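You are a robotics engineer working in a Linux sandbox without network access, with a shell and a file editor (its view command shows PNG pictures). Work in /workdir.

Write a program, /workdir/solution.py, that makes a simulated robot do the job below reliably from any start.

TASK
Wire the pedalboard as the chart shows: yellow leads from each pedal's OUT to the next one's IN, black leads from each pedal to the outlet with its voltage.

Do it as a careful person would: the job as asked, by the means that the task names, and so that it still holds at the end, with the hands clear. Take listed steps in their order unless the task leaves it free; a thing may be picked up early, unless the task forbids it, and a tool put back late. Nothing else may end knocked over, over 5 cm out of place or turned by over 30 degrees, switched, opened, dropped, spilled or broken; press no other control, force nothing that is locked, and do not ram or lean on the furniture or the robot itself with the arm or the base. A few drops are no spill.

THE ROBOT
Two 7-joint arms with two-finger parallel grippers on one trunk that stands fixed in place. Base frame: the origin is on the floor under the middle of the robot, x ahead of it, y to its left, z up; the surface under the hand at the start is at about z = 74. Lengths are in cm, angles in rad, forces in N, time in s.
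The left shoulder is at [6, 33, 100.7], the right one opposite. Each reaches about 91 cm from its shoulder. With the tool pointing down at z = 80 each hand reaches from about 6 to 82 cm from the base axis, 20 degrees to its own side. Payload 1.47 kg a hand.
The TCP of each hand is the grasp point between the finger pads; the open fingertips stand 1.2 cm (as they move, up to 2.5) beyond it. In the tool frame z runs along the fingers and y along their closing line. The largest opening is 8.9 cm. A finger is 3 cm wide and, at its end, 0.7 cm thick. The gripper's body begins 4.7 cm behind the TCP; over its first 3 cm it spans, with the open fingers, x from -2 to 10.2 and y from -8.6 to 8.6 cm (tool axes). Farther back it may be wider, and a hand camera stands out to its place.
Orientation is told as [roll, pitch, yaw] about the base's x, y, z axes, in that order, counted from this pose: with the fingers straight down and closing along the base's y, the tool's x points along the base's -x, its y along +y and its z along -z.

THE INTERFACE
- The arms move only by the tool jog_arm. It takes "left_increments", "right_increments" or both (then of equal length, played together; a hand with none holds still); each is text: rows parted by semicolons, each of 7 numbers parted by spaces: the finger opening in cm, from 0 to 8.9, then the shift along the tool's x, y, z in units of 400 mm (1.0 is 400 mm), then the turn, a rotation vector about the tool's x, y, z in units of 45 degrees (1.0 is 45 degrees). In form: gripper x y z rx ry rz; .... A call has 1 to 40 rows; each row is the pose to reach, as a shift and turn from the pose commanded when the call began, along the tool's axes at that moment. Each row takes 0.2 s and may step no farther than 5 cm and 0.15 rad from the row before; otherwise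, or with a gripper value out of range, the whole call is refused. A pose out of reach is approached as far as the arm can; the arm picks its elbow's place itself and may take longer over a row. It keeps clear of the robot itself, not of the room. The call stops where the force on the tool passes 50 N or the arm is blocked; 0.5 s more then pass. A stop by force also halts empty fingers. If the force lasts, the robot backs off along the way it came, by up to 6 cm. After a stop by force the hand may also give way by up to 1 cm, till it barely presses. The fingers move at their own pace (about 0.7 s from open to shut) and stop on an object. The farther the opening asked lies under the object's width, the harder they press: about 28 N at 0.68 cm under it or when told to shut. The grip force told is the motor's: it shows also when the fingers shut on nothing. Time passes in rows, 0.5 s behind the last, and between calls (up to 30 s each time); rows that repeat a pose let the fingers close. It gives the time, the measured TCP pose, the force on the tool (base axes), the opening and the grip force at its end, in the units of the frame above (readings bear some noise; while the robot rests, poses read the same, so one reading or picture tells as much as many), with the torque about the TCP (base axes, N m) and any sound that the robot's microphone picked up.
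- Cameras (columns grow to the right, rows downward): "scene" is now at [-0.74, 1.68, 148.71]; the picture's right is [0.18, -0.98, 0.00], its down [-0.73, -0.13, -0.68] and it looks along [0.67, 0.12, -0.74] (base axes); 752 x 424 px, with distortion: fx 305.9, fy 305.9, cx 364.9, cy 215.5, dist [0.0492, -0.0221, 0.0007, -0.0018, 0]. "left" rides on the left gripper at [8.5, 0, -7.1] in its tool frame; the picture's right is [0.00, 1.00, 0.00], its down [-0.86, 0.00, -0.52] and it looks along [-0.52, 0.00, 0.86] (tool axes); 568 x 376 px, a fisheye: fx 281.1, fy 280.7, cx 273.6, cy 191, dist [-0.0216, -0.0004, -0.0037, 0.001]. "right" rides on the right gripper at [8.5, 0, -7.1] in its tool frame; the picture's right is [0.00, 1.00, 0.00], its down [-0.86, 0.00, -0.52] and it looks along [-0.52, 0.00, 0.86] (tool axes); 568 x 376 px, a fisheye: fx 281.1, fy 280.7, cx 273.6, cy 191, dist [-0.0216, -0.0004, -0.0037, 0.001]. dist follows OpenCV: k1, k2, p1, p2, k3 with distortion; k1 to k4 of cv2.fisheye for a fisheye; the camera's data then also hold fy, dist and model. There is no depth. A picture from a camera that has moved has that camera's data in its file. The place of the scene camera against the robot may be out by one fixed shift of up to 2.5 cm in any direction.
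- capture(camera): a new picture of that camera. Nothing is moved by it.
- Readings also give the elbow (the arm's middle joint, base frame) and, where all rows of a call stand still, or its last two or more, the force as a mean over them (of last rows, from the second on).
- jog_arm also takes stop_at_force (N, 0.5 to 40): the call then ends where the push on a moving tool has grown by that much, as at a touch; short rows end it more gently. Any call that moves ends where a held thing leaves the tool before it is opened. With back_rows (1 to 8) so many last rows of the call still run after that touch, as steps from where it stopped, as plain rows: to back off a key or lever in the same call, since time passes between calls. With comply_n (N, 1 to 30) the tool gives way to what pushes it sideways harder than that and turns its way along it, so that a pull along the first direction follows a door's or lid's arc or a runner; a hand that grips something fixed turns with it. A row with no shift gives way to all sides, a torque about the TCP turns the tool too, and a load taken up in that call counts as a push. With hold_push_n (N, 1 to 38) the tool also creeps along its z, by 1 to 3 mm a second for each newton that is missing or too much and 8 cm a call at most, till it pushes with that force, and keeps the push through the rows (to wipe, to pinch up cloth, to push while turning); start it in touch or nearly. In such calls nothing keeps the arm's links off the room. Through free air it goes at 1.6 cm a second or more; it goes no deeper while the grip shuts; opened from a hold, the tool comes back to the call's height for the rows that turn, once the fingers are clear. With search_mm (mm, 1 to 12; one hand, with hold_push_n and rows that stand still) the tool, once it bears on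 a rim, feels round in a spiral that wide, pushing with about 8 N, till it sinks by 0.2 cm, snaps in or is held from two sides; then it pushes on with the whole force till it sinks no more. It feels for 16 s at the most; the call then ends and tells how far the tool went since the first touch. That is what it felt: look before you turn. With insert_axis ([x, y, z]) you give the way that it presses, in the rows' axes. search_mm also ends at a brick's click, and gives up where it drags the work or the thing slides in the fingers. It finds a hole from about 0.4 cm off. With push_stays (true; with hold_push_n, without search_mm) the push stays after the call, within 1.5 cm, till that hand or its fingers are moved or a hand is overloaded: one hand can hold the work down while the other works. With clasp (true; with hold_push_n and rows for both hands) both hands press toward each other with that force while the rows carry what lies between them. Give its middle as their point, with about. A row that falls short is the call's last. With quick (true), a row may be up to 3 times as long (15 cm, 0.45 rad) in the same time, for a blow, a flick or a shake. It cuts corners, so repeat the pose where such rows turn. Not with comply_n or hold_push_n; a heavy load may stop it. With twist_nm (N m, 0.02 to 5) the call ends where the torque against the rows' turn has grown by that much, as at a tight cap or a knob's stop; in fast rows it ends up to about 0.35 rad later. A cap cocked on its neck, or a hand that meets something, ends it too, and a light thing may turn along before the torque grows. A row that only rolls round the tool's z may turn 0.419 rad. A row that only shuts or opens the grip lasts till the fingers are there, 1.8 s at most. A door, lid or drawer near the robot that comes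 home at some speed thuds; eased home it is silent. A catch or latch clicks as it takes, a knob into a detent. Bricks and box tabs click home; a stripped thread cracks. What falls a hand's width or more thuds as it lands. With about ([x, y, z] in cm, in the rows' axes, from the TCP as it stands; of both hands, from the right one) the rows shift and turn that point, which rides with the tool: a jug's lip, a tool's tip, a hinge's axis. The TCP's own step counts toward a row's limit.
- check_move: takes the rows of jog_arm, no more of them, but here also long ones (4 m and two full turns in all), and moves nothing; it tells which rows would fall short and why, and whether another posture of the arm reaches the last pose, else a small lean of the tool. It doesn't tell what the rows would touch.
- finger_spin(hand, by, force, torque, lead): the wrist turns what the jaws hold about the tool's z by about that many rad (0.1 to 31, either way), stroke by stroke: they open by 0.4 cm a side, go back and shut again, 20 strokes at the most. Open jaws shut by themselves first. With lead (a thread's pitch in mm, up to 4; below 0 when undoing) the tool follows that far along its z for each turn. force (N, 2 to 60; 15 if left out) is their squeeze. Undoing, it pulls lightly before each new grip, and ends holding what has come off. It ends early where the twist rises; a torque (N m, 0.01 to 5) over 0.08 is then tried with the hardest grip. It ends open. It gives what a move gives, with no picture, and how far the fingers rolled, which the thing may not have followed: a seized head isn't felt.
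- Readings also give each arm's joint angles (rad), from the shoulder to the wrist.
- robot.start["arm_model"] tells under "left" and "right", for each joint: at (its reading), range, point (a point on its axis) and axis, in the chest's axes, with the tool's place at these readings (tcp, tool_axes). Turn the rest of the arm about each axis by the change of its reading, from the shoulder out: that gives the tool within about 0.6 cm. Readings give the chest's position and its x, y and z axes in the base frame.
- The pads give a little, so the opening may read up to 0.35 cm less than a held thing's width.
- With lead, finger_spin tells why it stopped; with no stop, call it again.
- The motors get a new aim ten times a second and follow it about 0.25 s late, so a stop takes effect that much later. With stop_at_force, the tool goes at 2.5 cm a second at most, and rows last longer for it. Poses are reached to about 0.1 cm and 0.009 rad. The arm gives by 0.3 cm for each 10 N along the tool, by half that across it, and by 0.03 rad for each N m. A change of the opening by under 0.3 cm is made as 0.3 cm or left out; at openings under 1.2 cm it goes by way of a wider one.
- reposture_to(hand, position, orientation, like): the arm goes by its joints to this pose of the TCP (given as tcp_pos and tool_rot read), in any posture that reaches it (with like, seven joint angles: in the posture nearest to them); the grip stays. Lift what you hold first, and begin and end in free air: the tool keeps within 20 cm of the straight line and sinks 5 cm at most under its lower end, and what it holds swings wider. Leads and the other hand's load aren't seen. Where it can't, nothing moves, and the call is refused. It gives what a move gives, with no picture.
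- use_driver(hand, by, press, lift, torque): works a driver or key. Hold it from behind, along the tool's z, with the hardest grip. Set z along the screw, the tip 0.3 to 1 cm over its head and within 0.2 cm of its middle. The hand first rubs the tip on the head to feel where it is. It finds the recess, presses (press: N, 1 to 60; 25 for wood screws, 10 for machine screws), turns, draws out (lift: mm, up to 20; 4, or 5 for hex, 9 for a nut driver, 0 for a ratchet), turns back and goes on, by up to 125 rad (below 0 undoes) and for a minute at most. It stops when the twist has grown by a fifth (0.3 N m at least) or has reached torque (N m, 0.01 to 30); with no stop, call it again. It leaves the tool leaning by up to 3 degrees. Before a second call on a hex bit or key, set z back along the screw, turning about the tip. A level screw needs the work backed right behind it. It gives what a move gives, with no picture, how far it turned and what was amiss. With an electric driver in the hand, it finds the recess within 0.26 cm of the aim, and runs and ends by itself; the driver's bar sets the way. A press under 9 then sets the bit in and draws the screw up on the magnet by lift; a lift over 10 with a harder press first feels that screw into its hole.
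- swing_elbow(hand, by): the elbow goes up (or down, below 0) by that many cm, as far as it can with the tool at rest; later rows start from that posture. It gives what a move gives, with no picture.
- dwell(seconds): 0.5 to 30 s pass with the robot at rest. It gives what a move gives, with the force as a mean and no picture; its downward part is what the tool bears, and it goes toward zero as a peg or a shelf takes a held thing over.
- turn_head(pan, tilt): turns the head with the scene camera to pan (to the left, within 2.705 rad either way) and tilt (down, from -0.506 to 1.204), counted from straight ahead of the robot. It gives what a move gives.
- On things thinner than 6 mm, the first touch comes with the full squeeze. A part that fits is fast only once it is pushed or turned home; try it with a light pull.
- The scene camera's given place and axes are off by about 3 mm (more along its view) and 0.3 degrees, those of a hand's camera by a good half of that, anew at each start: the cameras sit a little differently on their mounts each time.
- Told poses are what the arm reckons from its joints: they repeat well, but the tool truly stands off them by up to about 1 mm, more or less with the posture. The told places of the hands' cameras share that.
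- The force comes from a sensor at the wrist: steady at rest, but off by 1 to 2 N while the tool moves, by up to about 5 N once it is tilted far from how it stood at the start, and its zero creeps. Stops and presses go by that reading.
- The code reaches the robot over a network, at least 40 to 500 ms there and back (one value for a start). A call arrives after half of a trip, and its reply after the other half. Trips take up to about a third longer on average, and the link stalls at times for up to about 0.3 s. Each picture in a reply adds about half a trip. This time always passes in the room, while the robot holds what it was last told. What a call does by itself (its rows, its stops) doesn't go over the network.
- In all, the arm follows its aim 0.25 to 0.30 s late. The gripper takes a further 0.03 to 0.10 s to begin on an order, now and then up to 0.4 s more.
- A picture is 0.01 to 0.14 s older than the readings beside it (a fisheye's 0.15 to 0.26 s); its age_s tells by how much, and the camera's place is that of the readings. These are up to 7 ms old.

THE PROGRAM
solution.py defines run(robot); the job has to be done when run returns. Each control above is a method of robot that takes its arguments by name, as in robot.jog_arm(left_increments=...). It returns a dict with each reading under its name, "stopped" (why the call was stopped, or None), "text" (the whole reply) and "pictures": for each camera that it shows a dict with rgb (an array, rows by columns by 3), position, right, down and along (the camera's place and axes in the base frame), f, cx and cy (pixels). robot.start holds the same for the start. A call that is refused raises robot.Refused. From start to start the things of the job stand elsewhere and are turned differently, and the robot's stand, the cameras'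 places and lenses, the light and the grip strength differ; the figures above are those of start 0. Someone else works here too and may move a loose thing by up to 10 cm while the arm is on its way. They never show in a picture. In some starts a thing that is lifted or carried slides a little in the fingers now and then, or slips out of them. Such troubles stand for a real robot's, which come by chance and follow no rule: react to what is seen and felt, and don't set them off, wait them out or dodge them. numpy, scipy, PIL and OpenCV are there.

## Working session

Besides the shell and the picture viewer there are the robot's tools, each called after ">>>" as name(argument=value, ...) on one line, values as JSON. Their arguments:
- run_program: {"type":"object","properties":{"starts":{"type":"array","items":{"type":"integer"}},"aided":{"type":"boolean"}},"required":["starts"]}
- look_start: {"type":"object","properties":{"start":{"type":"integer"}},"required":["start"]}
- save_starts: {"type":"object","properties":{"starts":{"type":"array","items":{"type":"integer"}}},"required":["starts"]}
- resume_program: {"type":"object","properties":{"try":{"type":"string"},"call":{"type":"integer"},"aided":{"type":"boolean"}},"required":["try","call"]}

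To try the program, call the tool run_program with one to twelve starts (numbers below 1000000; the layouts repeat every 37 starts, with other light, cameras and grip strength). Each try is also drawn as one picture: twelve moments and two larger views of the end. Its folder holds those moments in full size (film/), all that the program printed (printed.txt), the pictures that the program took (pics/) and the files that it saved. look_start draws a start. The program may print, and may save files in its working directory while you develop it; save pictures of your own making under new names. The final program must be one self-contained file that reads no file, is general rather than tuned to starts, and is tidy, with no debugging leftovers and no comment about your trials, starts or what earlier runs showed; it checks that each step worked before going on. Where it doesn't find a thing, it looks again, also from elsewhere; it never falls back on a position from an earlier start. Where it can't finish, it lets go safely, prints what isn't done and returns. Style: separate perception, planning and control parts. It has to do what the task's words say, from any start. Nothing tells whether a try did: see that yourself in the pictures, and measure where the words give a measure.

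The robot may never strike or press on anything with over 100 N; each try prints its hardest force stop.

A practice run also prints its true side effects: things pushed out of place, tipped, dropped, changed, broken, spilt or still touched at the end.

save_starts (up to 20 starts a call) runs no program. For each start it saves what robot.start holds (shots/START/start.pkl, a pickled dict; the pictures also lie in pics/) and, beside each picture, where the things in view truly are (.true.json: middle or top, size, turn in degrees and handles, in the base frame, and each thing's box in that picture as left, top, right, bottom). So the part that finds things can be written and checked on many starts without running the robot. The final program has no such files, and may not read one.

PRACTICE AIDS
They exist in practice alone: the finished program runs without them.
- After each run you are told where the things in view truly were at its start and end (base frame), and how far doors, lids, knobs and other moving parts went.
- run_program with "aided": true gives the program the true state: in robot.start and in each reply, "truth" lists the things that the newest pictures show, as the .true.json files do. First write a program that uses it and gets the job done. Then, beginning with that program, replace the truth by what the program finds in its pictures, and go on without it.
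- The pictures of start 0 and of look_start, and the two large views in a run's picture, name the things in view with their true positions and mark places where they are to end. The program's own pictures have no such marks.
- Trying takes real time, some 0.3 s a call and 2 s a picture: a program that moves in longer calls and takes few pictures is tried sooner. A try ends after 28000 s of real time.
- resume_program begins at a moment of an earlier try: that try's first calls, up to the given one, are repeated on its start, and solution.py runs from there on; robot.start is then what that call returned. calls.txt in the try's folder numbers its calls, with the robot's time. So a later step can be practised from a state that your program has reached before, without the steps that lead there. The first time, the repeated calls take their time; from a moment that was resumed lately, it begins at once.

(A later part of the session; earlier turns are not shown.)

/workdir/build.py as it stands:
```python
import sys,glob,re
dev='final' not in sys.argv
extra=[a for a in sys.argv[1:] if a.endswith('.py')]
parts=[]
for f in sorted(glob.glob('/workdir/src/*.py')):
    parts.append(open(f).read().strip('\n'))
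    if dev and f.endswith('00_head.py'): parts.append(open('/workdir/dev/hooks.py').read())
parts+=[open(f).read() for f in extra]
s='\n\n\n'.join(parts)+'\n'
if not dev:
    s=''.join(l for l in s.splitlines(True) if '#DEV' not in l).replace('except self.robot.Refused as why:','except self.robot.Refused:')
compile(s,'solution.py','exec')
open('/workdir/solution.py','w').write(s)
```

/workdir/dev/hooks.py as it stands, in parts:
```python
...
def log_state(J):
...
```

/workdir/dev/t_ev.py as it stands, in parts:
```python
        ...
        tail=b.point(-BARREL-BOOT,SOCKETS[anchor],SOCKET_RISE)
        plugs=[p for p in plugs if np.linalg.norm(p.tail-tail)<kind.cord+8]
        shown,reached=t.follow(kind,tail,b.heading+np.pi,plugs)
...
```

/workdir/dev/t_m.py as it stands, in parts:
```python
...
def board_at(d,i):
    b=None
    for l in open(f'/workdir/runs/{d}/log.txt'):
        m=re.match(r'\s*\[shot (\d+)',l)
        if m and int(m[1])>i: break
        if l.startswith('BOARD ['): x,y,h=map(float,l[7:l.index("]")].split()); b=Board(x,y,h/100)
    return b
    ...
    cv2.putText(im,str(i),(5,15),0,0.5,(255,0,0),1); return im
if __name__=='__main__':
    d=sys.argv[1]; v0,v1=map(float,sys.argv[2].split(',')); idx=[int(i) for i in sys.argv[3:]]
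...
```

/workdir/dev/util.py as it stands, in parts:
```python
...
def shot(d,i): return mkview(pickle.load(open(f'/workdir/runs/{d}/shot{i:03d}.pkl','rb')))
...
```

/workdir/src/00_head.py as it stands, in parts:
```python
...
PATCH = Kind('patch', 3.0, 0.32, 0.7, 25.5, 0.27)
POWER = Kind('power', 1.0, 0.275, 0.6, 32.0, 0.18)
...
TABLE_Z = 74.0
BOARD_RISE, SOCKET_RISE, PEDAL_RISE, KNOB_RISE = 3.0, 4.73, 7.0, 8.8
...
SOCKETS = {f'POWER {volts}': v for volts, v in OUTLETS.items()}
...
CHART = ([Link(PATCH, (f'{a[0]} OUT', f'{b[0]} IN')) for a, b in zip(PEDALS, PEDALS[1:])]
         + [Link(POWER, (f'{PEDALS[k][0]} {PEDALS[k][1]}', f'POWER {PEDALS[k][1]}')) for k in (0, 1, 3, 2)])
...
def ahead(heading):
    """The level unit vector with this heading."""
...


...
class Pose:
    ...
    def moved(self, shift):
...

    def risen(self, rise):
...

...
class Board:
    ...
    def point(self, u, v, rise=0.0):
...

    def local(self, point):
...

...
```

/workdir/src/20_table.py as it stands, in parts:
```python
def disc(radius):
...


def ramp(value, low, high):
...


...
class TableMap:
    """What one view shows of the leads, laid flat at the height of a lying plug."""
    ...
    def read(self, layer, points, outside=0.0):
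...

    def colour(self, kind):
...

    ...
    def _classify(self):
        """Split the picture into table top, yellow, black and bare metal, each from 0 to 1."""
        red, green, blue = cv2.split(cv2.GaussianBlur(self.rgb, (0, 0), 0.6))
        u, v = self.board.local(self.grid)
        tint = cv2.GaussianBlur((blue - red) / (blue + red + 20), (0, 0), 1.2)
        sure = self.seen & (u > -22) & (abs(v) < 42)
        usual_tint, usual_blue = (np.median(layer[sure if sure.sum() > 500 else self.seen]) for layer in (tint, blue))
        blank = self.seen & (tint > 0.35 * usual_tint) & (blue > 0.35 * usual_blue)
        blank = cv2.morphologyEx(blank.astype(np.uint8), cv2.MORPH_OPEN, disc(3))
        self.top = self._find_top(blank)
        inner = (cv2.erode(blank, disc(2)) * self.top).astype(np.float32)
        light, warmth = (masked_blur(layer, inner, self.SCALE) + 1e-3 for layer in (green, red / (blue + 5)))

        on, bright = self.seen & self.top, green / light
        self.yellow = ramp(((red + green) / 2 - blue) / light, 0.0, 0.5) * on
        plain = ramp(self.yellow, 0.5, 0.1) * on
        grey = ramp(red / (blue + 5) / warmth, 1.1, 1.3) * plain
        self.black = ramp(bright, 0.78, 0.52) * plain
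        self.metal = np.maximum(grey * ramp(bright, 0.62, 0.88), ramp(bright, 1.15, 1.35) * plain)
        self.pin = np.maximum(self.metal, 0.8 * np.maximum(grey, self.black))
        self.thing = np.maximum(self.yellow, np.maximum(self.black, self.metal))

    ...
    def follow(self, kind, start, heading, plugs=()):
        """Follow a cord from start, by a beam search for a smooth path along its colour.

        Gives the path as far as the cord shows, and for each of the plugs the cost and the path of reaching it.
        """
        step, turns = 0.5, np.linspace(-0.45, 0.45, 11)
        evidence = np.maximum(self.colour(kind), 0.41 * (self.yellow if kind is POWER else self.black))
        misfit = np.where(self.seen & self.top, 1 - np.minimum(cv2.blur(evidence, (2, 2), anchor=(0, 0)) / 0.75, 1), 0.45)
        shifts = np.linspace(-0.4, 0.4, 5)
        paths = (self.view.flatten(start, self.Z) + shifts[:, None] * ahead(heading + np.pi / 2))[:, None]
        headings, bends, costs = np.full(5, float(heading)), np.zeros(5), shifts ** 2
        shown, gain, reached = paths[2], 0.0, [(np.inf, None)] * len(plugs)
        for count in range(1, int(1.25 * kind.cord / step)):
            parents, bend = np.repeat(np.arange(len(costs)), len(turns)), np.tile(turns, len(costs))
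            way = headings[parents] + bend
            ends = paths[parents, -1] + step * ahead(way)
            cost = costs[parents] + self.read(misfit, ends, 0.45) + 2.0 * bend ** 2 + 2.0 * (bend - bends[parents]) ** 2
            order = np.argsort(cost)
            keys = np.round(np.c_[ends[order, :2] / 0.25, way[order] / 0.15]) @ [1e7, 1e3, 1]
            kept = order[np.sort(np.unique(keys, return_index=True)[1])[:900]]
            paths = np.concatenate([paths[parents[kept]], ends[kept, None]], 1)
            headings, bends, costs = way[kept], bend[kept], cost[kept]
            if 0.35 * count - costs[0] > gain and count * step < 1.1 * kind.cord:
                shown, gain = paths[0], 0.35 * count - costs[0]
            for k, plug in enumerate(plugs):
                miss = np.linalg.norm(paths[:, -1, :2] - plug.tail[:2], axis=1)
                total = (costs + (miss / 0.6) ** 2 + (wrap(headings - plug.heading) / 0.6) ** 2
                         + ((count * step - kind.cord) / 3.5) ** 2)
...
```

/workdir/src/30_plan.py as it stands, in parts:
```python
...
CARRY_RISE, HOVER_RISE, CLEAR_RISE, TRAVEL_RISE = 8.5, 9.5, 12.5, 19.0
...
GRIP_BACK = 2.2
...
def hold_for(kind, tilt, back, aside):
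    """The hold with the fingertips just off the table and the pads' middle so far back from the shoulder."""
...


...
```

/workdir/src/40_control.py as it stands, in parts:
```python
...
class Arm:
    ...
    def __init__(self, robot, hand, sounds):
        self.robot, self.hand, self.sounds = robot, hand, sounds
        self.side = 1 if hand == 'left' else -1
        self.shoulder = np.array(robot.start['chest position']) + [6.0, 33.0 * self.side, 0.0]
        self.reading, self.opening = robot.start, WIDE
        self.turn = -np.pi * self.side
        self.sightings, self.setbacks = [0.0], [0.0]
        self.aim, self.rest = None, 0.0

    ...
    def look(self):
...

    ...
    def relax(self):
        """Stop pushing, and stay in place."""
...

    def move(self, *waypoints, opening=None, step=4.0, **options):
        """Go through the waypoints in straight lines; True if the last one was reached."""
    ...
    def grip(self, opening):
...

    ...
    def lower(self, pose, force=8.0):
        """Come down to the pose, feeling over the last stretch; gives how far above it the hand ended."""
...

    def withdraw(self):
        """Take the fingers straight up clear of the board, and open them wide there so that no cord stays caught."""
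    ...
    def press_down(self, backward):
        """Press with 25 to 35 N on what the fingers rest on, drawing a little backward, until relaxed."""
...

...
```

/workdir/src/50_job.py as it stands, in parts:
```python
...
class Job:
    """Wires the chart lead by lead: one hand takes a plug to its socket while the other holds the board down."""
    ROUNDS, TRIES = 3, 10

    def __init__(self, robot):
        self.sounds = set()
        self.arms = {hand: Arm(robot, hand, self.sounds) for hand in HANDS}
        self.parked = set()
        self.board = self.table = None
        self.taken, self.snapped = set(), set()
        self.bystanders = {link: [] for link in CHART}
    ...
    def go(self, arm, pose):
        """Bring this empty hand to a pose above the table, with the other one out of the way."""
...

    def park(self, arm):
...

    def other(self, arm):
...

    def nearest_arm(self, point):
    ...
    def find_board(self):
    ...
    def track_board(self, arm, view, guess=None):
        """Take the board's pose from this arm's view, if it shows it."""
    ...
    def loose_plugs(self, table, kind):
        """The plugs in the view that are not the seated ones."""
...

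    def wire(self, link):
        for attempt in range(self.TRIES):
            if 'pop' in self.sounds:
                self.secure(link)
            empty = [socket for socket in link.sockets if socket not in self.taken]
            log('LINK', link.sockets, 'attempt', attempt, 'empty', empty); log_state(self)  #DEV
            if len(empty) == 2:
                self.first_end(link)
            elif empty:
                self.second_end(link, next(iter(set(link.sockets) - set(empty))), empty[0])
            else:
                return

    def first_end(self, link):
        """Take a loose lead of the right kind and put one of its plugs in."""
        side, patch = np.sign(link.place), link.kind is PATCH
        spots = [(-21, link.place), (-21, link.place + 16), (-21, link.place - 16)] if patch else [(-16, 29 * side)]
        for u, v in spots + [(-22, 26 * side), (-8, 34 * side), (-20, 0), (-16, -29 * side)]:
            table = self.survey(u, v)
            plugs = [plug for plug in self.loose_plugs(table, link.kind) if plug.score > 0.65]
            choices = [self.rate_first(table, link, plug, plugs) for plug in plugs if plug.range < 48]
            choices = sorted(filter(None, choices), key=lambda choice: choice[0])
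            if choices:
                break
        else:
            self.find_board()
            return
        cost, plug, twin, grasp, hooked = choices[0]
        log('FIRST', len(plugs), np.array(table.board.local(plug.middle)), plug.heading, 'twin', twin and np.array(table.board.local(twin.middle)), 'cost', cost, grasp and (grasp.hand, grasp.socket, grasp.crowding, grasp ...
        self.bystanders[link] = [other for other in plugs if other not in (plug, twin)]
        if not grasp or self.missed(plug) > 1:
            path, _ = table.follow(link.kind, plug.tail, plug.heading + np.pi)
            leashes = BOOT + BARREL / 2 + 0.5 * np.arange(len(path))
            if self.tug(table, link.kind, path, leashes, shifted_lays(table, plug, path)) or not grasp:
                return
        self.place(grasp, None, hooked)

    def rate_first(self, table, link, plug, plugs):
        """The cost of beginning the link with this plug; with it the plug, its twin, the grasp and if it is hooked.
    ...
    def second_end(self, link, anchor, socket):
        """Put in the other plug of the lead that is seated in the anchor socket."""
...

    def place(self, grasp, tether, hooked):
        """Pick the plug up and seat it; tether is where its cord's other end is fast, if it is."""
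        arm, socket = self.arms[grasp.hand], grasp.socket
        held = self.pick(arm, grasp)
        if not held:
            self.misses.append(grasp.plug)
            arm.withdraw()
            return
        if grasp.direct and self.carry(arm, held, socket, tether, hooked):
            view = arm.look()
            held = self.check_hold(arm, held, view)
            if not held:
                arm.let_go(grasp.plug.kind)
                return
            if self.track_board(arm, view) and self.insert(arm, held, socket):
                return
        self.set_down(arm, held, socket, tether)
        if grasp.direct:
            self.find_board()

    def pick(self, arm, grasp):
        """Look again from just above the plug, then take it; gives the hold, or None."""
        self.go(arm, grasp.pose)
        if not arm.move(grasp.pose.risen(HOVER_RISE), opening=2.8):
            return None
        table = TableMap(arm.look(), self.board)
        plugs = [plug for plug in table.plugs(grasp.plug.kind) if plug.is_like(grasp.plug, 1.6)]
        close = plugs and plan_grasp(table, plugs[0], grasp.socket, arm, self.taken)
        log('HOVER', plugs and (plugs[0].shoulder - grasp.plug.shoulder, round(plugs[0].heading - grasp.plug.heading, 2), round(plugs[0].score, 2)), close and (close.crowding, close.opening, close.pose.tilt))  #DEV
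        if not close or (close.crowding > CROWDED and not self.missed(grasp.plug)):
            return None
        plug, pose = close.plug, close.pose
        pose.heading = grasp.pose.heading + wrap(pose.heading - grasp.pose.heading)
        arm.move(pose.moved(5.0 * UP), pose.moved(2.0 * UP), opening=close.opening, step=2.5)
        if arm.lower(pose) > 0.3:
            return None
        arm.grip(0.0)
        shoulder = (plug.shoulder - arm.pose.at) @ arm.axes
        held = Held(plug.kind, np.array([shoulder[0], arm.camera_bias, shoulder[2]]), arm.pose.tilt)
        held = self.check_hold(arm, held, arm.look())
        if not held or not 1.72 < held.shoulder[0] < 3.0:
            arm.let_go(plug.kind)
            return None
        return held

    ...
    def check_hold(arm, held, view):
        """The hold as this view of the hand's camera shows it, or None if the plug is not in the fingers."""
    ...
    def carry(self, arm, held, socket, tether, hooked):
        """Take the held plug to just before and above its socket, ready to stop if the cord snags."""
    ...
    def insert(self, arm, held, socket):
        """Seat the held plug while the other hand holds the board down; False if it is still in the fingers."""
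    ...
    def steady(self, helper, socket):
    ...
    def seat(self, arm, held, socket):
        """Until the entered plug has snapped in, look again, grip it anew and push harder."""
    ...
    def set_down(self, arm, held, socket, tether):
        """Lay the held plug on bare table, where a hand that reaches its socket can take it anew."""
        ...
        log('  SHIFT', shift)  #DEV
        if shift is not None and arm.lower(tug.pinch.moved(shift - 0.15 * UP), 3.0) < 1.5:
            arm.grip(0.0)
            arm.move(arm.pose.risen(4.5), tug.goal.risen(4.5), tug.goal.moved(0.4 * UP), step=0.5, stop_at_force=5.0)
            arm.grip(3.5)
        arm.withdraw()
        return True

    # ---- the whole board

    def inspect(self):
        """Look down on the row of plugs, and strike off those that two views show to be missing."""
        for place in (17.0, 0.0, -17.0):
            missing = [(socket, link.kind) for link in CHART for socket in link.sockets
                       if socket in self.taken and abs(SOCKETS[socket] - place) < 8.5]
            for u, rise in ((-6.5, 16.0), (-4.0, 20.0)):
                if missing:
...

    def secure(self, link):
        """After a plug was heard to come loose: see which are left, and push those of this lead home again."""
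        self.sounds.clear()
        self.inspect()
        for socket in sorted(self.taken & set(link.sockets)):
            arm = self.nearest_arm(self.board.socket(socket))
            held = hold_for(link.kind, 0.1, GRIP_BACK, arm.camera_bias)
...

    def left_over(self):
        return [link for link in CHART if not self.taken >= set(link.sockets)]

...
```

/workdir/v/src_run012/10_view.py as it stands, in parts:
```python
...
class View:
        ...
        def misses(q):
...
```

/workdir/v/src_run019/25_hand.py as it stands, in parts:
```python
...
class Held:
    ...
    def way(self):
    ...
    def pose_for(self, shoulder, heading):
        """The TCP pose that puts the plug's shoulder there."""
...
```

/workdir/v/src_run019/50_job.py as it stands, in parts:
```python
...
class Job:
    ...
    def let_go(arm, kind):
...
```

View /workdir/v/a.png

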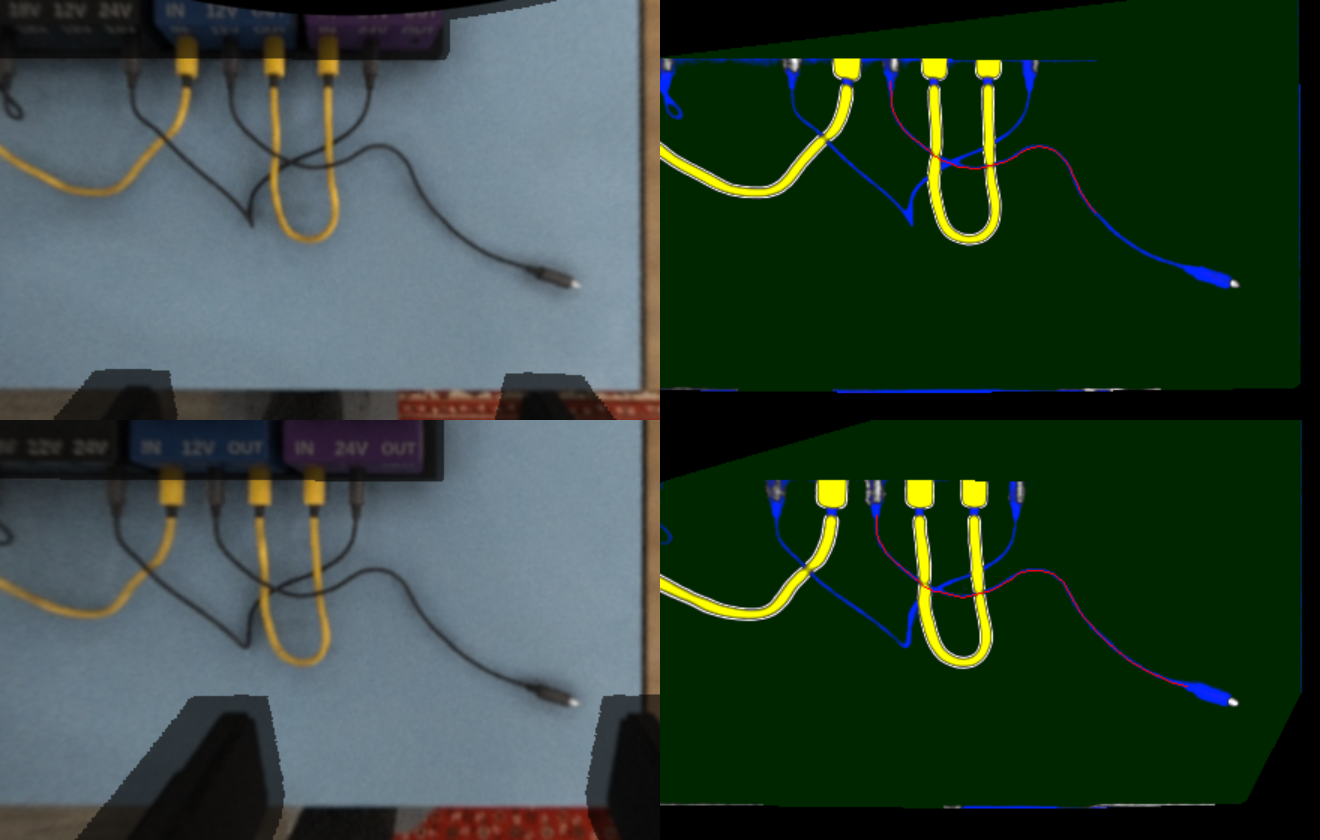

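```bash
cd /workdir; python - <<'E'
def sub(path, old, new, count=1):
    s=open(path).read()
    assert s.count(old)>=1, (path, old)
    open(path,'w').write(s.replace(old,new,count))
P='/workdir/src/20_table.py'
sub(P,'''        self.thing = np.maximum(''','''        self.dark_line = ramp(cv2.morphologyEx(np.minimum(bright, 1), cv2.MORPH_BLACKHAT, disc(4)), 0.1, 0.28) * plain
        self.thing = np.maximum(''')
sub(P,'''        evidence = np.maximum(self.colour(kind), 0.41 * (self.yellow if kind is POWER else self.black))
''','''        near_yellow = cv2.dilate(self.yellow, disc(2))
        evidence = (np.maximum(self.yellow, 0.41 * self.black) if kind is PATCH
                    else np.maximum(np.maximum(self.black, self.dark_line) * (1 - 0.5 * near_yellow), 0.41 * near_yellow))
''')
sub(P,'''            cost = costs[parents] + self.read(misfit, ends, 0.45) + 2.0 * bend ** 2 + 2.0 * (bend - bends[parents]) ** 2
            order = np.argsort(cost)
            keys = np.round(np.c_[ends[order, :2] / 0.25, way[order] / 0.15]) @ [1e7, 1e3, 1]
''','''            astray = self.read(misfit, ends, 0.45)
            cost = costs[parents] + astray + 2.0 * bend ** 2 + 2.0 * (bend - bends[parents]) ** 2
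            order, grain = np.argsort(cost), np.where(astray > 0.44, 2.0, 1.0)[:, None]
            keys = (np.round(np.c_[ends[:, :2] / 0.25, way / 0.15] / grain) * grain)[order] @ [1e7, 1e3, 1]
''')
sub('dev/t_ev.py',"plugs=[p for p in plugs if np.linalg.norm(p.tail-tail)<kind.cord+8]","plugs=[p for p in plugs if np.linalg.norm(p.tail-tail)<kind.cord+8 and p.score>0.65]\n        if kind is PATCH: continue")
E
python -m dev.t_ev 019_start0 019_start26 019_start1 019_start13 | cut -c1-150; python -m dev.t_x 019_start26:112 019_start26:36
```

```text
019_start0
  38 FUZZ 9V     shown35.5 | (-17,37)s0.99 99/2 | (-17,33)s1.00 99/2 | (-2,22)s0.84 4/99
  39 FUZZ 9V     shown34.5 | (-17,33)s0.99 99/2 | (-17,37)s1.00 99/2 | (-1,23)s0.66 9/99
  40 FUZZ 9V     shown35.5 | (-17,37)s1.00 99/2 | (-17,33)s0.99 99/2
  41 FUZZ 9V     shown34.5 | (-17,37)s0.99 99/2 | (-17,33)s1.00 99/2
  42 FUZZ 9V     shown35.0 | (-17,37)s1.00 99/2 | (-17,33)s0.99 99/2 | (-2,19)s0.82 6/99
  43 FUZZ 9V     shown35.5 | (-17,33)s0.99 48/2 | (-17,37)s0.99 78/2 | (-22,31)s1.00 3/99
  51 PHASER 18V  shown32.0 | (-18,32)s1.00 7/99
  59 REVERB 24V  shown35.5 | (-1,-42)s0.95 99/21 | (-21,-16)s0.99 2/99 | (-1,-38)s0.95 99/22
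  67 DELAY 12V   shown35.5 | (-12,-39)s0.96 4/99
  70 DELAY 12V   shown35.5 | (-22,-28)s0.98 5/99
019_start26
  36 FUZZ 9V     shown35.5 | (-17,36)s0.98 18/2 | (-17,40)s0.98 36/2 | (-4,34)s0.88 21/99
  37 FUZZ 9V     shown35.5 | (-17,36)s0.96 37/2 | (-17,40)s0.94 70/2 | (-4,34)s0.84 24/62 | (-4,35)s0.87 32/16 | (-3,20)s0.81 45/26
  38 FUZZ 9V     shown 5.0 | (-17,39)s0.95 99/4 | (-17,35)s0.93 99/4 | (-4,34)s0.84 99/99
  39 FUZZ 9V     shown28.5 | (-17,40)s0.98 20/8 | (-17,36)s0.97 18/8
  40 FUZZ 9V     shown35.5 | (-17,40)s0.99 33/2 | (-17,36)s0.98 17/2 | (-4,34)s0.89 22/99
  41 FUZZ 9V     shown 2.0 | (-17,40)s0.95 99/2 | (-4,34)s0.84 99/32 | (-4,35)s0.88 99/16 | (-17,36)s0.93 99/2 | (-3,20)s0.77 47/27
  61 PHASER 18V  shown35.0 | (-7,29)s0.95 99/99
  62 PHASER 18V  shown35.0 | (-7,29)s0.95 99/99
  63 PHASER 18V  shown32.0 | (-6,29)s0.94 51/99 | (-11,-25)s0.89 99/99
  64 PHASER 18V  shown 6.0 | (-7,29)s0.99 99/99
  65 PHASER 18V  shown35.5 | (-7,29)s0.95 99/99
  66 PHASER 18V  shown34.0 | (-7,29)s0.96 99/99
  99 REVERB 24V  shown35.5 | (-14,-39)s0.95 99/2 | (-13,-35)s0.95 68/2 | (-5,-27)s0.92 4/94
 101 REVERB 24V  shown35.5 | (-14,-39)s0.95 99/3 | (-13,-35)s0.93 66/2 | (-5,-27)s0.92 4/92
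 103 REVERB 24V  shown35.5 | (-14,-39)s0.95 99/2 | (-13,-35)s0.94 67/2 | (-5,-27)s0.92 4/93
 104 REVERB 24V  shown35.5 | (-14,-39)s0.95 53/2 | (-13,-35)s0.93 24/3 | (-11,-30)s0.92 6/17
 112 DELAY 12V   shown35.5 | (-18,-38)s0.99 4/99
 113 DELAY 12V   shown35.5 | (-18,-38)s1.00 4/99
 120 PHASER 18V  shown34.0 | (-15,23)s0.96 99/99
 121 PHASER 18V  shown35.5 | (-15,23)s0.96 99/25 | (-3,21)s0.79 99/50
 122 PHASER 18V  shown33.5 | (-15,23)s0.97 99/99
 123 PHASER 18V  shown35.5 | (-15,23)s0.95 99/99
 124 PHASER 18V  shown32.5 | (-15,23)s0.96 99/99
 125 PHASER 18V  shown35.5 | (-15,23)s0.96 99/99
019_start1
  41 FUZZ 9V     shown35.5 | (-24,33)s0.99 4/99 | (-18,39)s0.91 94/2 | (-19,42)s0.82 99/2
  51 PHASER 18V  shown35.5 | (-24,36)s0.99 4/24 | (-1,24)s0.72 22/20
  63 REVERB 24V  shown35.5 | (-22,-35)s0.99 8/20 | (-10,-27)s0.76 31/10 | (-9,-23)s0.72 28/10
  71 DELAY 12V   shown35.5 | (-26,-24)s0.91 4/99
  73 DELAY 12V   shown35.5 | (-26,-24)s0.91 4/99
019_start13
  30 FUZZ 9V     shown35.5 | (-13,30)s1.00 6/99 | (-21,40)s0.97 38/2 | (-22,36)s0.98 10/2
  38 PHASER 18V  shown34.5 | (-18,35)s1.00 5/99
  52 REVERB 24V  shown35.5 | (-15,-42)s0.96 99/9 | (-13,-38)s0.94 99/10 | (-2,-22)s0.89 3/99
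  53 REVERB 24V  shown35.5 | (-13,-38)s0.94 99/8 | (-15,-42)s0.96 99/9 | (-1,-20)s0.80 19/99
  54 REVERB 24V  shown35.5 | (-15,-42)s0.96 99/7 | (-13,-38)s0.94 99/8 | (-1,-20)s0.73 19/99
  55 REVERB 24V  shown35.5 | (-15,-42)s0.96 99/9 | (-13,-38)s0.93 99/10 | (-2,-22)s0.77 4/16 | (-1,-20)s0.65 20/21
  56 REVERB 24V  shown35.5 | (-15,-42)s0.97 99/9 | (-13,-38)s0.94 99/9
  57 REVERB 24V  shown35.5 | (-15,-42)s0.96 99/9 | (-13,-38)s0.95 99/10
  73 DELAY 12V   shown35.5 | (-28,-25)s0.99 2/38 | (-1,-21)s0.71 87/84
  80 REVERB 24V  shown35.5 | (-2,-22)s0.76 3/16 | (-1,-20)s0.73 21/23
  81 REVERB 24V  shown35.5 | (-2,-21)s0.84 3/18 | (-1,-20)s0.72 20/34
  82 REVERB 24V  shown35.5 | (-2,-21)s0.82 3/17 | (-1,-20)s0.66 19/73
  83 REVERB 24V  shown35.5 | (-2,-21)s0.78 5/19 | (-1,-20)s0.73 20/22
  84 REVERB 24V  shown35.5 | (-1,-20)s0.71 21/99
  85 REVERB 24V  shown35.5 | (-1,-20)s0.74 19/22 | (-2,-21)s0.66 3/17
[(array([-18.3 , -37.83]), np.float64(4.1), 34.0)]
[(array([-16.86,  35.6 ]), np.float64(17.9), 36.0), (array([-16.91,  39.57]), np.float64(36.1), 38.0), (array([-4.39, 34.07]), np.float64(21.5), 25.0)]
```

View /workdir/v/a.png

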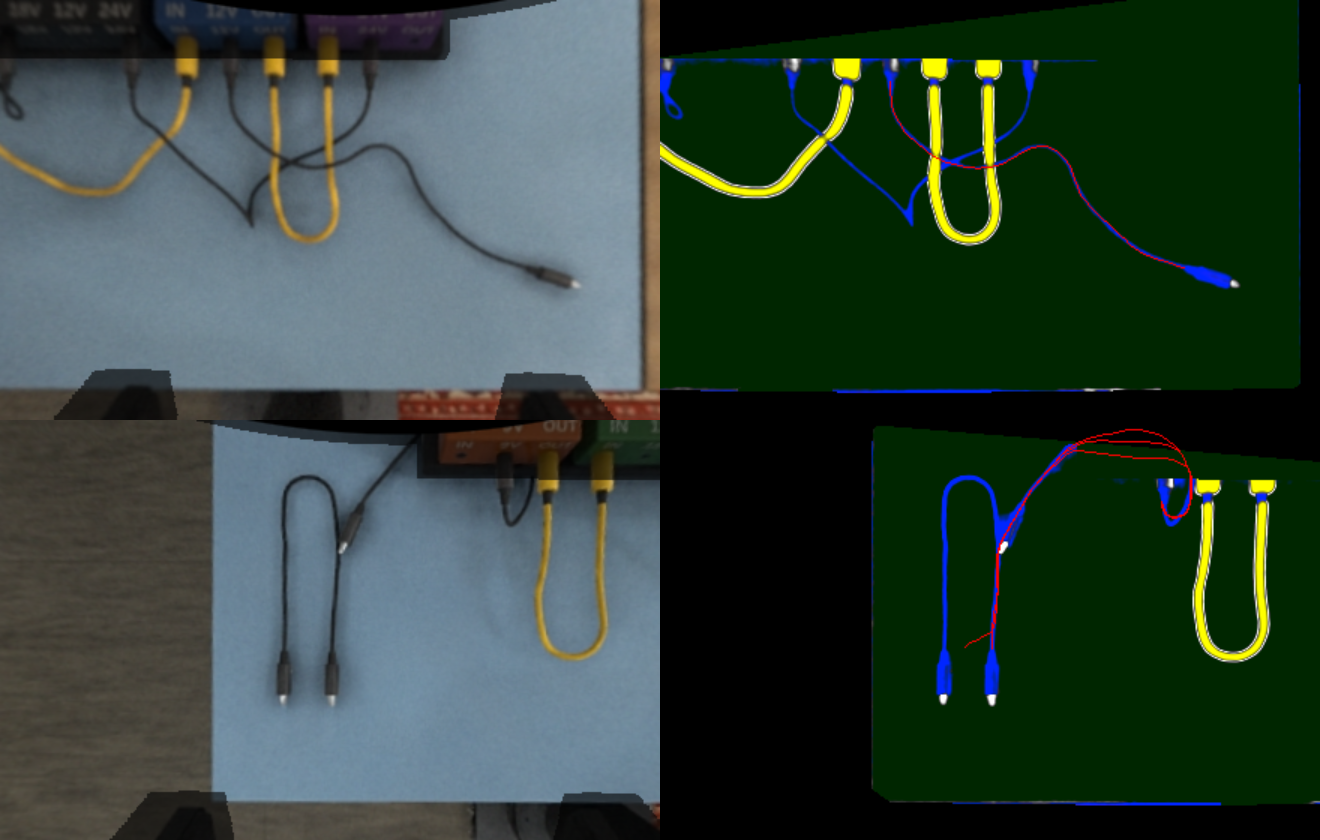

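```bash
cd /workdir; python - <<'E'
def sub(path, old, new, count=1):
    s=open(path).read()
    assert s.count(old)>=1, (path, old)
    open(path,'w').write(s.replace(old,new,count))
P='/workdir/src/50_job.py'
s=open(P).read()
a=s.index('    def wire(self, link):'); b=s.index('    def first_end')
s=s[:a]+'''    def wire(self, link):
        """Seat both ends of one lead; a lead whose second end keeps failing is drawn out and begun anew."""
        failures = 0
        for attempt in range(self.TRIES):  #DEV
        for _ in range(self.TRIES):
            if 'pop' in self.sounds:
                self.secure(link)
            empty = [socket for socket in link.sockets if socket not in self.taken]
            log('LINK', link.sockets, 'attempt', attempt, 'empty', empty); log_state(self)  #DEV
            if not empty:
                return
            anchor = next(iter(set(link.sockets) - set(empty)), None)
            if not anchor:
                self.first_end(link)
            elif failures < 5:
                failures += 1
                self.second_end(link, anchor, empty[0])
            else:
                failures = 0
                self.begin_anew(link, anchor)

'''.replace("        for attempt in range(self.TRIES):  #DEV\n","").replace("'attempt', attempt","'attempt', _")+s[b:]
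a=s.index('    def place(self'); b=s.index('    def pick(self')
s=s[:a]+'''    def place(self, grasp, tether, hooked):
        """Pick the plug up and seat it; tether is where its cord's other end is fast, if it is."""
        arm = self.arms[grasp.hand]
        held = self.pick(arm, grasp)
        if not held:
            self.misses.append(grasp.plug)
            arm.withdraw()
        elif grasp.direct:
            self.deliver(arm, held, grasp.socket, tether, hooked)
        else:
            self.set_down(arm, held, grasp.socket, tether)

    def deliver(self, arm, held, socket, tether, hooked):
        """Take the held plug to its socket and seat it; else lay it down and see whether the board has moved."""
        if self.carry(arm, held, socket, tether, hooked):
            view = arm.look()
            seen = self.check_hold(arm, held, view)
            if not seen:
                arm.let_go(held.kind)
                return
            if self.track_board(arm, view) and self.insert(arm, seen, socket):
                return
        self.set_down(arm, held, socket, tether)
        self.find_board()

'''+s[b:]
a=s.index('    def secure(self'); b=s.index('    def left_over')
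s=s[:a]+s[b:]
a=s.index('    # ---- the whole board')
s=s[:a]+'''    # ---- seated plugs

    def reach_for(self, socket, kind):
        """Bring open fingers round the plug in this socket, and the other hand onto the board; gives arm and hold."""
        arm = self.nearest_arm(self.board.socket(socket))
        held = hold_for(kind, 0.1, GRIP_BACK, arm.camera_bias)
        above = held.pose_for(self.board.point(-4.0, SOCKETS[socket], CARRY_RISE + 2.0), self.board.heading)
        self.go(arm, above)
        arm.move(above, opening=2 * kind.radius + 0.9)
        if self.track_board(arm, arm.look()) and self.steady(self.other(arm), socket):
            pose = held.pose_for(self.board.point(-0.2, SOCKETS[socket], SOCKET_RISE), self.board.heading)
            arm.move(pose.risen(arm.pose.at[2] - TABLE_Z))
            if arm.lower(pose) < 0.3:
                return arm, held
        return arm, None

    def secure(self, link):
        """After a plug was heard to come loose: see which are left, and push those of this lead home again."""
        self.sounds.clear()
        self.inspect()
        for socket in sorted(self.taken & set(link.sockets)):
            self.sounds.discard('snap')
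            arm, held = self.reach_for(socket, link.kind)
            if held:
                self.seat(arm, held, socket)
            arm.let_go(link.kind)

    def begin_anew(self, link, anchor):
        """Draw the seated plug out, lift its lead free of whatever holds it, and seat it again."""
        arm, held = self.reach_for(anchor, link.kind)
        helper, inward = self.other(arm), ahead(self.board.heading)
        log('ANEW', anchor, bool(held))  #DEV
        if held:
            arm.grip(0.0)
            helper.press_down(inward)
            arm.move(arm.pose.moved(-(link.kind.pin + 2.0) * inward), step=0.4)
            helper.relax()
            held = self.check_hold(arm, held, arm.look())
        self.park(helper)
        if held:
            self.sounds.clear()
            self.taken.discard(anchor)
            self.snapped.discard(anchor)
            self.deliver(arm, held, anchor, None, True)
        else:
            arm.let_go(link.kind)

'''+s[a:]
s=s.replace("ROUNDS, TRIES = 3, 10","ROUNDS, TRIES = 3, 14")
open(P,'w').write(s)
E
python build.py; cat > dev/t_first.py <<'E'
from dev.t_m import *
from dev.hl_util import *
log=lambda *a:0
import dev.util as U; U.log=log
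class R:
    start={'chest position':[0,0,100.7]}
def firsts(d):
    out=[];i=None;taken=set();seen=set()
    for l in open(f'/workdir/runs/{d}/log.txt'):
        m=re.match(r'\s*\[shot (\d+)',l)
        if m: i=int(m[1])
        if l.startswith('LINK'):
            s=ast.literal_eval(l[5:l.index(' attempt')]); e=ast.literal_eval(l[l.index('empty')+6:]); taken|=set(s)-set(e)
        if l.startswith('FIRST') and s not in seen: seen.add(s); out.append((i,s,set(taken)))
    return out
if __name__=='__main__':
  for d in sys.argv[1:]:
    print(d)
    for i,s,taken in firsts(d):
        J=Job(R); J.board=b=board_at(d,i); J.taken=taken; link=[l for l in CHART if l.sockets==s][0]
        J.taken={x for l in CHART if set(l.sockets)<=taken for x in l.sockets}
        t=TableMap(shot(d,i),b); plugs=[p for p in J.loose_plugs(t,link.kind) if p.score>0.65]
        ch=sorted(filter(None,[J.rate_first(t,link,p,plugs) for p in plugs if p.range<48]),key=lambda c:c[0])
        print(f' {i:3d} {s[0]:10s}',' | '.join('(%.0f,%.0f)'%b.local(p.middle)+(f' {g.hand[0]} h{g.pose.heading:.1f} x{g.crowding:.2f}' if g else ' -')+('' if tw else ' notwin')+' HOOK'*int(hk)+f' {c:.1f}' for c,p,tw,g,hk in ch[:4]))
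E
python -m dev.t_first 019_start0 019_start26 019_start1 019_start13
```

```text
019_start0
   2 FUZZ OUT   (-16,16) l h1.9 x0.00 -0.7 | (-16,-2) l h2.1 x0.00 0.3 | (-19,15) l h1.9 x0.00 1.3 | (-19,-3) l h2.1 x0.00 2.4
  10 PHASER OUT (-16,-1) l h2.1 x0.00 0.3 | (-20,-3) l h2.1 x0.00 2.4 | (-10,-20) l h1.8 x0.00 3.7 | (-6,-19) - 9.2
  18 DELAY OUT  (-10,-20) r h1.8 x0.00 3.5 | (-6,-19) - 9.2
  34 FUZZ 9V    (-17,37) l h3.2 x0.00 -3.5 | (-17,33) l h3.2 x0.00 -1.1 | (-8,23) - HOOK 6.7 | (-7,19) - HOOK 7.1
  47 PHASER 18V (-17,37) l h3.2 x0.00 -3.5 | (-17,33) l h3.2 x0.00 -1.1
  55 REVERB 24V (-1,-41) r h-3.0 x0.06 -3.1 | (-1,-37) r h-3.0 x0.04 -3.0 | (-12,-29) r h2.5 x0.00 -2.7 | (-14,-32) r h2.6 x0.00 -1.0
  63 DELAY 12V  (-1,-42) r h-3.0 x0.00 -3.8 | (-2,-38) r h3.3 x0.00 -3.4
019_start26
   2 FUZZ OUT   (-16,17) l h2.1 x0.00 -0.8 | (-17,1) l h1.7 x0.00 0.1 | (-19,15) l h2.1 x0.00 1.3 | (-15,-15) l h1.4 x0.02 2.0
  10 PHASER OUT (-17,1) l h1.7 x0.00 0.1 | (-15,-15) r h1.4 x0.00 1.1 | (-21,1) l h1.7 x0.00 2.1 | (-19,-15) l h1.4 x0.00 3.1
  18 DELAY OUT  (-15,-15) r h1.5 x0.00 1.1 | (-19,-15) r h1.5 x0.00 3.1
  32 FUZZ 9V    (-17,40) l h3.1 x0.00 -3.8 | (-7,31) l h2.9 x0.00 HOOK -1.9 | (-17,36) l h3.1 x0.00 -1.4 | (-8,27) l h2.9 x0.00 HOOK 0.5
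  54 PHASER 18V (-7,29) l h2.9 x0.00 HOOK -1.7 | (-15,29) l h2.2 x0.00 notwin -0.7
  93 REVERB 24V (-13,-35) r h2.9 x0.00 -3.3 | (-14,-39) r h2.9 x0.00 -1.7 | (-9,-22) r h2.8 x0.00 HOOK -1.0 | (-11,-25) r h2.8 x0.00 HOOK 0.7
 108 DELAY 12V  (-13,-35) r h2.9 x0.00 -3.3 | (-14,-39) r h2.9 x0.00 -1.7
019_start1
   2 FUZZ OUT   (-22,13) l h1.1 x0.00 -0.6 | (-20,3) l h2.0 x0.00 0.0 | (-26,15) l h1.1 x0.00 1.2 | (-24,1) l h2.0 x0.03 2.4
  13 PHASER OUT (-19,6) l h2.0 x0.00 -0.1 | (-25,2) l h-3.9 x0.02 0.3 | (-14,-14) r h2.1 x0.00 1.0 | (-18,-16) r h2.1 x0.00 3.1
  21 DELAY OUT  (-14,-14) r h2.0 x0.00 1.0 | (-18,-15) r h2.1 x0.00 3.1
  31 FUZZ 9V    (-18,38) l h-2.9 x0.00 -3.6 | (-19,41) l h-2.9 x0.00 -2.0 | (-9,25) l h-2.5 x0.00 HOOK 0.7 | (-7,22) - HOOK 6.8
  45 PHASER 18V (-18,39) l h-3.0 x0.00 -3.7 | (-19,42) l h-2.8 x0.00 -2.0
  55 REVERB 24V (-24,-37) r h-2.9 x0.00 -3.5 | (-11,-26) r h2.7 x0.00 -1.3 | (-24,-33) r h-2.9 x0.00 -1.1
  67 DELAY 12V  (-9,-23) r h2.6 x0.00 HOOK 0.6 | (-11,-26) r h2.7 x0.00 HOOK 1.9
019_start13
   2 FUZZ OUT   (-13,17) l h2.2 x0.00 -0.8 | (-14,1) l h1.2 x0.00 0.2 | (-16,15) l h2.2 x0.00 1.3 | (-18,2) l h1.2 x0.00 2.1
  10 PHASER OUT (-14,1) r h1.2 x0.00 0.2 | (-10,-16) r h1.8 x0.00 1.2 | (-18,3) l h1.2 x0.00 2.1 | (-14,-17) l h1.8 x0.00 3.6
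  18 DELAY OUT  (-10,-16) r h1.8 x0.00 1.2 | (-14,-17) r h1.8 x0.00 3.2
  26 FUZZ 9V    (-20,40) l h2.9 x0.00 -3.8 | (-21,37) l h2.9 x0.00 -1.5 | (-14,29) l h2.6 x0.00 HOOK 0.3 | (-12,33) l h3.1 x0.21 1.5
  34 PHASER 18V (-21,40) l h2.9 x0.00 -3.8 | (-22,36) l h2.9 x0.00 -1.4
  45 REVERB 24V (-13,-38) r h2.8 x0.00 -3.6 | (-15,-42) r h2.8 x0.00 -2.0 | (-15,-27) r h3.1 x0.00 HOOK -1.4 | (-14,-31) r h3.2 x0.00 HOOK 0.1
  60 DELAY 12V  (-13,-38) r h2.8 x0.00 -3.6 | (-15,-42) r h2.8 x0.00 -2.0 | (-3,-22) - notwin 10.1
```

>>> run_program(starts=[0,26,7,24])

```text
start 0: the program ran to its end; ended at 1399 s after 815 calls; force stops 0; side effects: none; picture: runs/022_start0/film.png
truly, at the start (base frame, cm): patch lead middle [55.6, 20.5, 74.3]; patch plug middle [50.6, 28.7, 74.7], turned -2.0 degrees; patch plug middle [54.4, 30.0, 74.7], turned -14.0 degrees; patch lead middle [56.6, 3.3, 74.3]; patch plug middle [50.4, 10.6, 74.7], turned 7.0 degrees; patch plug middle [53.9, 12.5, 74.7], turned -4.0 degrees; patch lead middle [63.9, -14.8, 74.3]; patch plug middle [60.0, -6.1, 74.7], turned -15.0 degrees; patch plug middle [63.9, -5.3, 74.7], turned -29.0 degrees; power lead middle [63.6, 48.9, 74.3]; power plug middle [53.9, 46.3, 74.6], turned 76.0 degrees; power plug middle [53.6, 50.3, 74.6], turned -22.0 degrees; power lead middle [70.7, 39.8, 74.2]; power plug middle [63.8, 32.2, 74.6], turned 95.0 degrees; power plug middle [63.1, 36.2, 74.6], turned -74.0 degrees; power lead middle [65.8, -23.4, 74.6]
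truly, at the end (base frame, cm): patch lead middle [61.1, 30.0, 77.9]; patch plug middle [70.4, 32.3, 78.7], turned 90.0 degrees; patch plug middle [70.3, 28.3, 78.7], turned 99.0 degrees; patch lead middle [62.4, 13.2, 77.3]; patch plug middle [70.2, 21.9, 78.7], turned 91.0 degrees; patch plug middle [70.1, 4.5, 78.7], turned -102.0 degrees; patch lead middle [61.1, -3.6, 77.3]; patch plug middle [70.2, -2.0, 78.7], turned -99.0 degrees; patch plug middle [70.2, -6.0, 78.7], turned -91.0 degrees; power lead middle [62.1, 26.9, 76.9]; power plug middle [69.3, 17.8, 78.7], turned -90.0 degrees; power plug middle [69.3, 35.5, 78.7], turned -94.0 degrees; power lead middle [61.2, 18.8, 77.3]; power plug middle [69.2, 14.8, 78.7], turned -103.0 degrees; power plug middle [69.3, 25.1, 78.7], turned -101.0 degrees; power lead middle [65.4, 7.6, 77.7]

start 26: the program ran to its end; ended at 1197 s after 694 calls; force stops 0; side effects: none; picture: runs/022_start26/film.png
truly, at the start (base frame, cm): patch lead middle [41.3, 21.3, 74.3]; patch plug middle [34.8, 28.4, 74.7], turned 11.0 degrees; patch plug middle [38.3, 30.4, 74.7], turned -6.0 degrees; patch lead middle [35.7, 5.5, 74.3]; patch plug middle [32.9, 14.6, 74.7], turned -13.0 degrees; patch plug middle [36.8, 15.0, 74.7], turned -73.0 degrees; patch lead middle [36.7, -10.4, 74.3]; patch plug middle [35.8, -0.9, 74.8], turned -55.0 degrees; patch plug middle [39.7, -1.3, 74.7], turned -19.0 degrees; power lead middle [47.2, 50.6, 74.3]; power plug middle [37.3, 48.6, 74.6], turned 72.0 degrees; power plug middle [37.3, 52.6, 74.6], turned -26.0 degrees; power lead middle [56.2, 38.3, 74.3]; power plug middle [46.2, 39.2, 74.6], turned 56.0 degrees; power plug middle [47.3, 43.1, 74.6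], turned -48.0 degrees; power lead middle [53.2, -14.7, 74.2]
truly, at the end (base frame, cm): patch lead middle [44.7, 29.8, 77.8]; patch plug middle [53.9, 32.1, 78.7], turned 91.0 degrees; patch plug middle [54.0, 28.1, 78.7], turned 93.0 degrees; patch lead middle [46.4, 13.4, 76.7]; patch plug middle [54.0, 21.7, 78.7], turned 92.0 degrees; patch plug middle [54.0, 4.3, 78.7], turned 104.0 degrees; patch lead middle [44.7, -4.3, 77.8]; patch plug middle [54.0, -2.2, 78.7], turned 91.0 degrees; patch plug middle [54.0, -6.2, 78.7], turned 93.0 degrees; power lead middle [47.8, 27.8, 77.8]; power plug middle [52.9, 17.7, 78.7], turned -87.0 degrees; power plug middle [53.0, 35.3, 78.7], turned 139.0 degrees; power lead middle [46.2, 15.7, 77.5]; power plug middle [53.0, 24.9, 78.7], turned 89.0 degrees; power plug middle [53.0, 14.5, 78.7], turned -90.0 degrees; power lead middle [43.6, 6.5, 77.5]

start 7: the program ran to its end; ended at 1309 s after 648 calls; force stops 0; side effects: none; picture: runs/022_start7/film.png
truly, at the start (base frame, cm): patch lead middle [54.1, 32.9, 74.3]; patch plug middle [49.8, 41.5, 74.7], turned -5.0 degrees; patch plug middle [53.7, 42.5, 74.7], turned -22.0 degrees; patch lead middle [58.3, -2.9, 74.3]; patch plug middle [58.7, 6.7, 74.7], turned -32.0 degrees; patch plug middle [62.6, 5.7, 74.7], turned -23.0 degrees; patch lead middle [57.2, -14.4, 74.3]; patch plug middle [50.2, -7.9, 74.7], turned 13.0 degrees; patch plug middle [53.5, -5.6, 74.7], turned 3.0 degrees; power lead middle [63.2, 52.6, 74.3]; power plug middle [53.1, 52.3, 74.6], turned 63.0 degrees; power plug middle [53.8, 56.2, 74.6], turned -36.0 degrees; power lead middle [72.1, 38.2, 74.3]; power plug middle [62.5, 34.8, 74.6], turned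 81.0 degrees; power plug middle [62.0, 38.8, 74.6], turned -20.0 degrees; power lead middle [69.9, -12.1, 74.2]
truly, at the end (base frame, cm): patch lead middle [63.7, 30.8, 77.4]; patch plug middle [73.1, 32.9, 78.7], turned 84.0 degrees; patch plug middle [72.5, 29.0, 78.7], turned 87.0 degrees; patch lead middle [62.9, 15.0, 77.1]; patch plug middle [71.7, 22.6, 78.7], turned 84.0 degrees; patch plug middle [69.3, 5.3, 78.7], turned -106.0 degrees; patch lead middle [59.0, -1.3, 79.1]; patch plug middle [68.4, -1.1, 78.7], turned 82.0 degrees; patch plug middle [67.9, -5.0, 78.7], turned 30.0 degrees; power lead middle [64.6, 28.9, 77.5]; power plug middle [70.0, 18.8, 78.7], turned -103.0 degrees; power plug middle [72.5, 36.2, 78.7], turned 178.0 degrees; power lead middle [61.5, 23.1, 77.1]; power plug middle [71.1, 25.9, 78.7], turned -82.0 degrees; power plug middle [69.7, 15.7, 78.7], turned -98.0 degrees; power lead middle [63.6, 3.6, 78.7]

start 24: the program crashed; ended at 1665 s after 903 calls; force stops 0; side effects: none; picture: runs/022_start24/film.png
truly, at the start (base frame, cm): patch lead middle [36.0, 21.6, 74.3]; patch plug middle [35.5, 31.2, 74.7], turned -28.0 degrees; patch plug middle [39.5, 30.5, 74.7], turned -46.0 degrees; patch lead middle [39.9, 0.7, 74.3]; patch plug middle [33.2, 7.5, 74.7], turned 10.0 degrees; patch plug middle [36.5, 9.7, 74.7], turned 2.0 degrees; patch lead middle [41.8, -16.9, 74.3]; patch plug middle [38.2, -8.7, 74.7], turned 6.0 degrees; patch plug middle [41.9, -7.2, 74.7], turned 6.0 degrees; power lead middle [51.5, 53.8, 74.3]; power plug middle [41.6, 51.4, 74.6], turned 74.0 degrees; power plug middle [41.5, 55.4, 74.6], turned -24.0 degrees; power lead middle [53.6, 42.1, 74.2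]; power plug middle [45.8, 35.4, 74.6], turned 97.0 degrees; power plug middle [45.0, 39.3, 74.6], turned -76.0 degrees; power lead middle [52.2, -13.4, 78.7]
truly, at the end (base frame, cm): patch lead middle [41.0, 29.2, 77.6]; patch plug middle [50.1, 32.3, 78.7], turned 92.0 degrees; patch plug middle [50.1, 28.4, 78.7], turned 95.0 degrees; patch lead middle [42.4, 13.2, 77.4]; patch plug middle [50.2, 22.0, 78.7], turned 92.0 degrees; patch plug middle [50.2, 4.5, 78.7], turned -98.0 degrees; patch lead middle [41.6, -4.2, 78.5]; patch plug middle [50.4, -1.9, 78.7], turned -96.0 degrees; patch plug middle [50.4, -5.9, 78.7], turned -91.0 degrees; power lead middle [43.2, 27.4, 77.7]; power plug middle [49.2, 17.9, 78.7], turned -113.0 degrees; power plug middle [49.1, 35.5, 78.7], turned -92.0 degrees; power lead middle [52.7, 42.2, 74.2]; power plug middle [44.0, 36.9, 74.6], turned 77.0 degrees; power plug middle [44.5, 38.9, 74.6], turned -69.0 degrees; power lead middle [33.7, 2.6, 74.1]
Traceback (most recent call last):
  File "solution.py", line 1478, in run
    Job(robot).run()
    ~~~~~~~~~~~~~~^^
  File "solution.py", line 1463, in run
    self.wire(link)
    ~~~~~~~~~^^^^^^
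  File "solution.py", line 1108, in wire
    self.second_end(link, anchor, empty[0])
    ~~~~~~~~~~~~~~~^^^^^^^^^^^^^^^^^^^^^^^^
  File "solution.py", line 1161, in second_end
    table, path, plug = self.find_mate(link, anchor)
                        ~~~~~~~~~~~~~~^^^^^^^^^^^^^^
  File "solution.py", line 1179, in find_mate
    table = self.survey(u, v + np.sign(v) * shift)
  File "solution.py", line 1070, in survey
    _, view = self.look_from(Pose(self.board.point(u, v, 25.5), self.board.heading, 0.33))
              ~~~~~~~~~~~~~~^^^^^^^^^^^^^^^^^^^^^^^^^^^^^^^^^^^^^^^^^^^^^^^^^^^^^^^^^^^^^^
  File "solution.py", line 1045, in look_from
    self.go(arm, pose)
    ~~~~~~~^^^^^^^^^^^
  File "solution.py", line 1026, in go
    return arm.travel(above)
           ~~~~~~~~~~^^^^^^^
  File "solution.py", line 947, in travel
    told(self, 'travel', 0, pose, {})  #DEV
    ~~~~^^^^^^^^^^^^^^^^^^^^^^^^^^^^^
  File "solution.py", line 190, in told
    if time.time()-_T0>_CAP: raise SystemError('dev cap')
                             ^^^^^^^^^^^^^^^^^^^^^^^^^^^^
SystemError: dev cap
```

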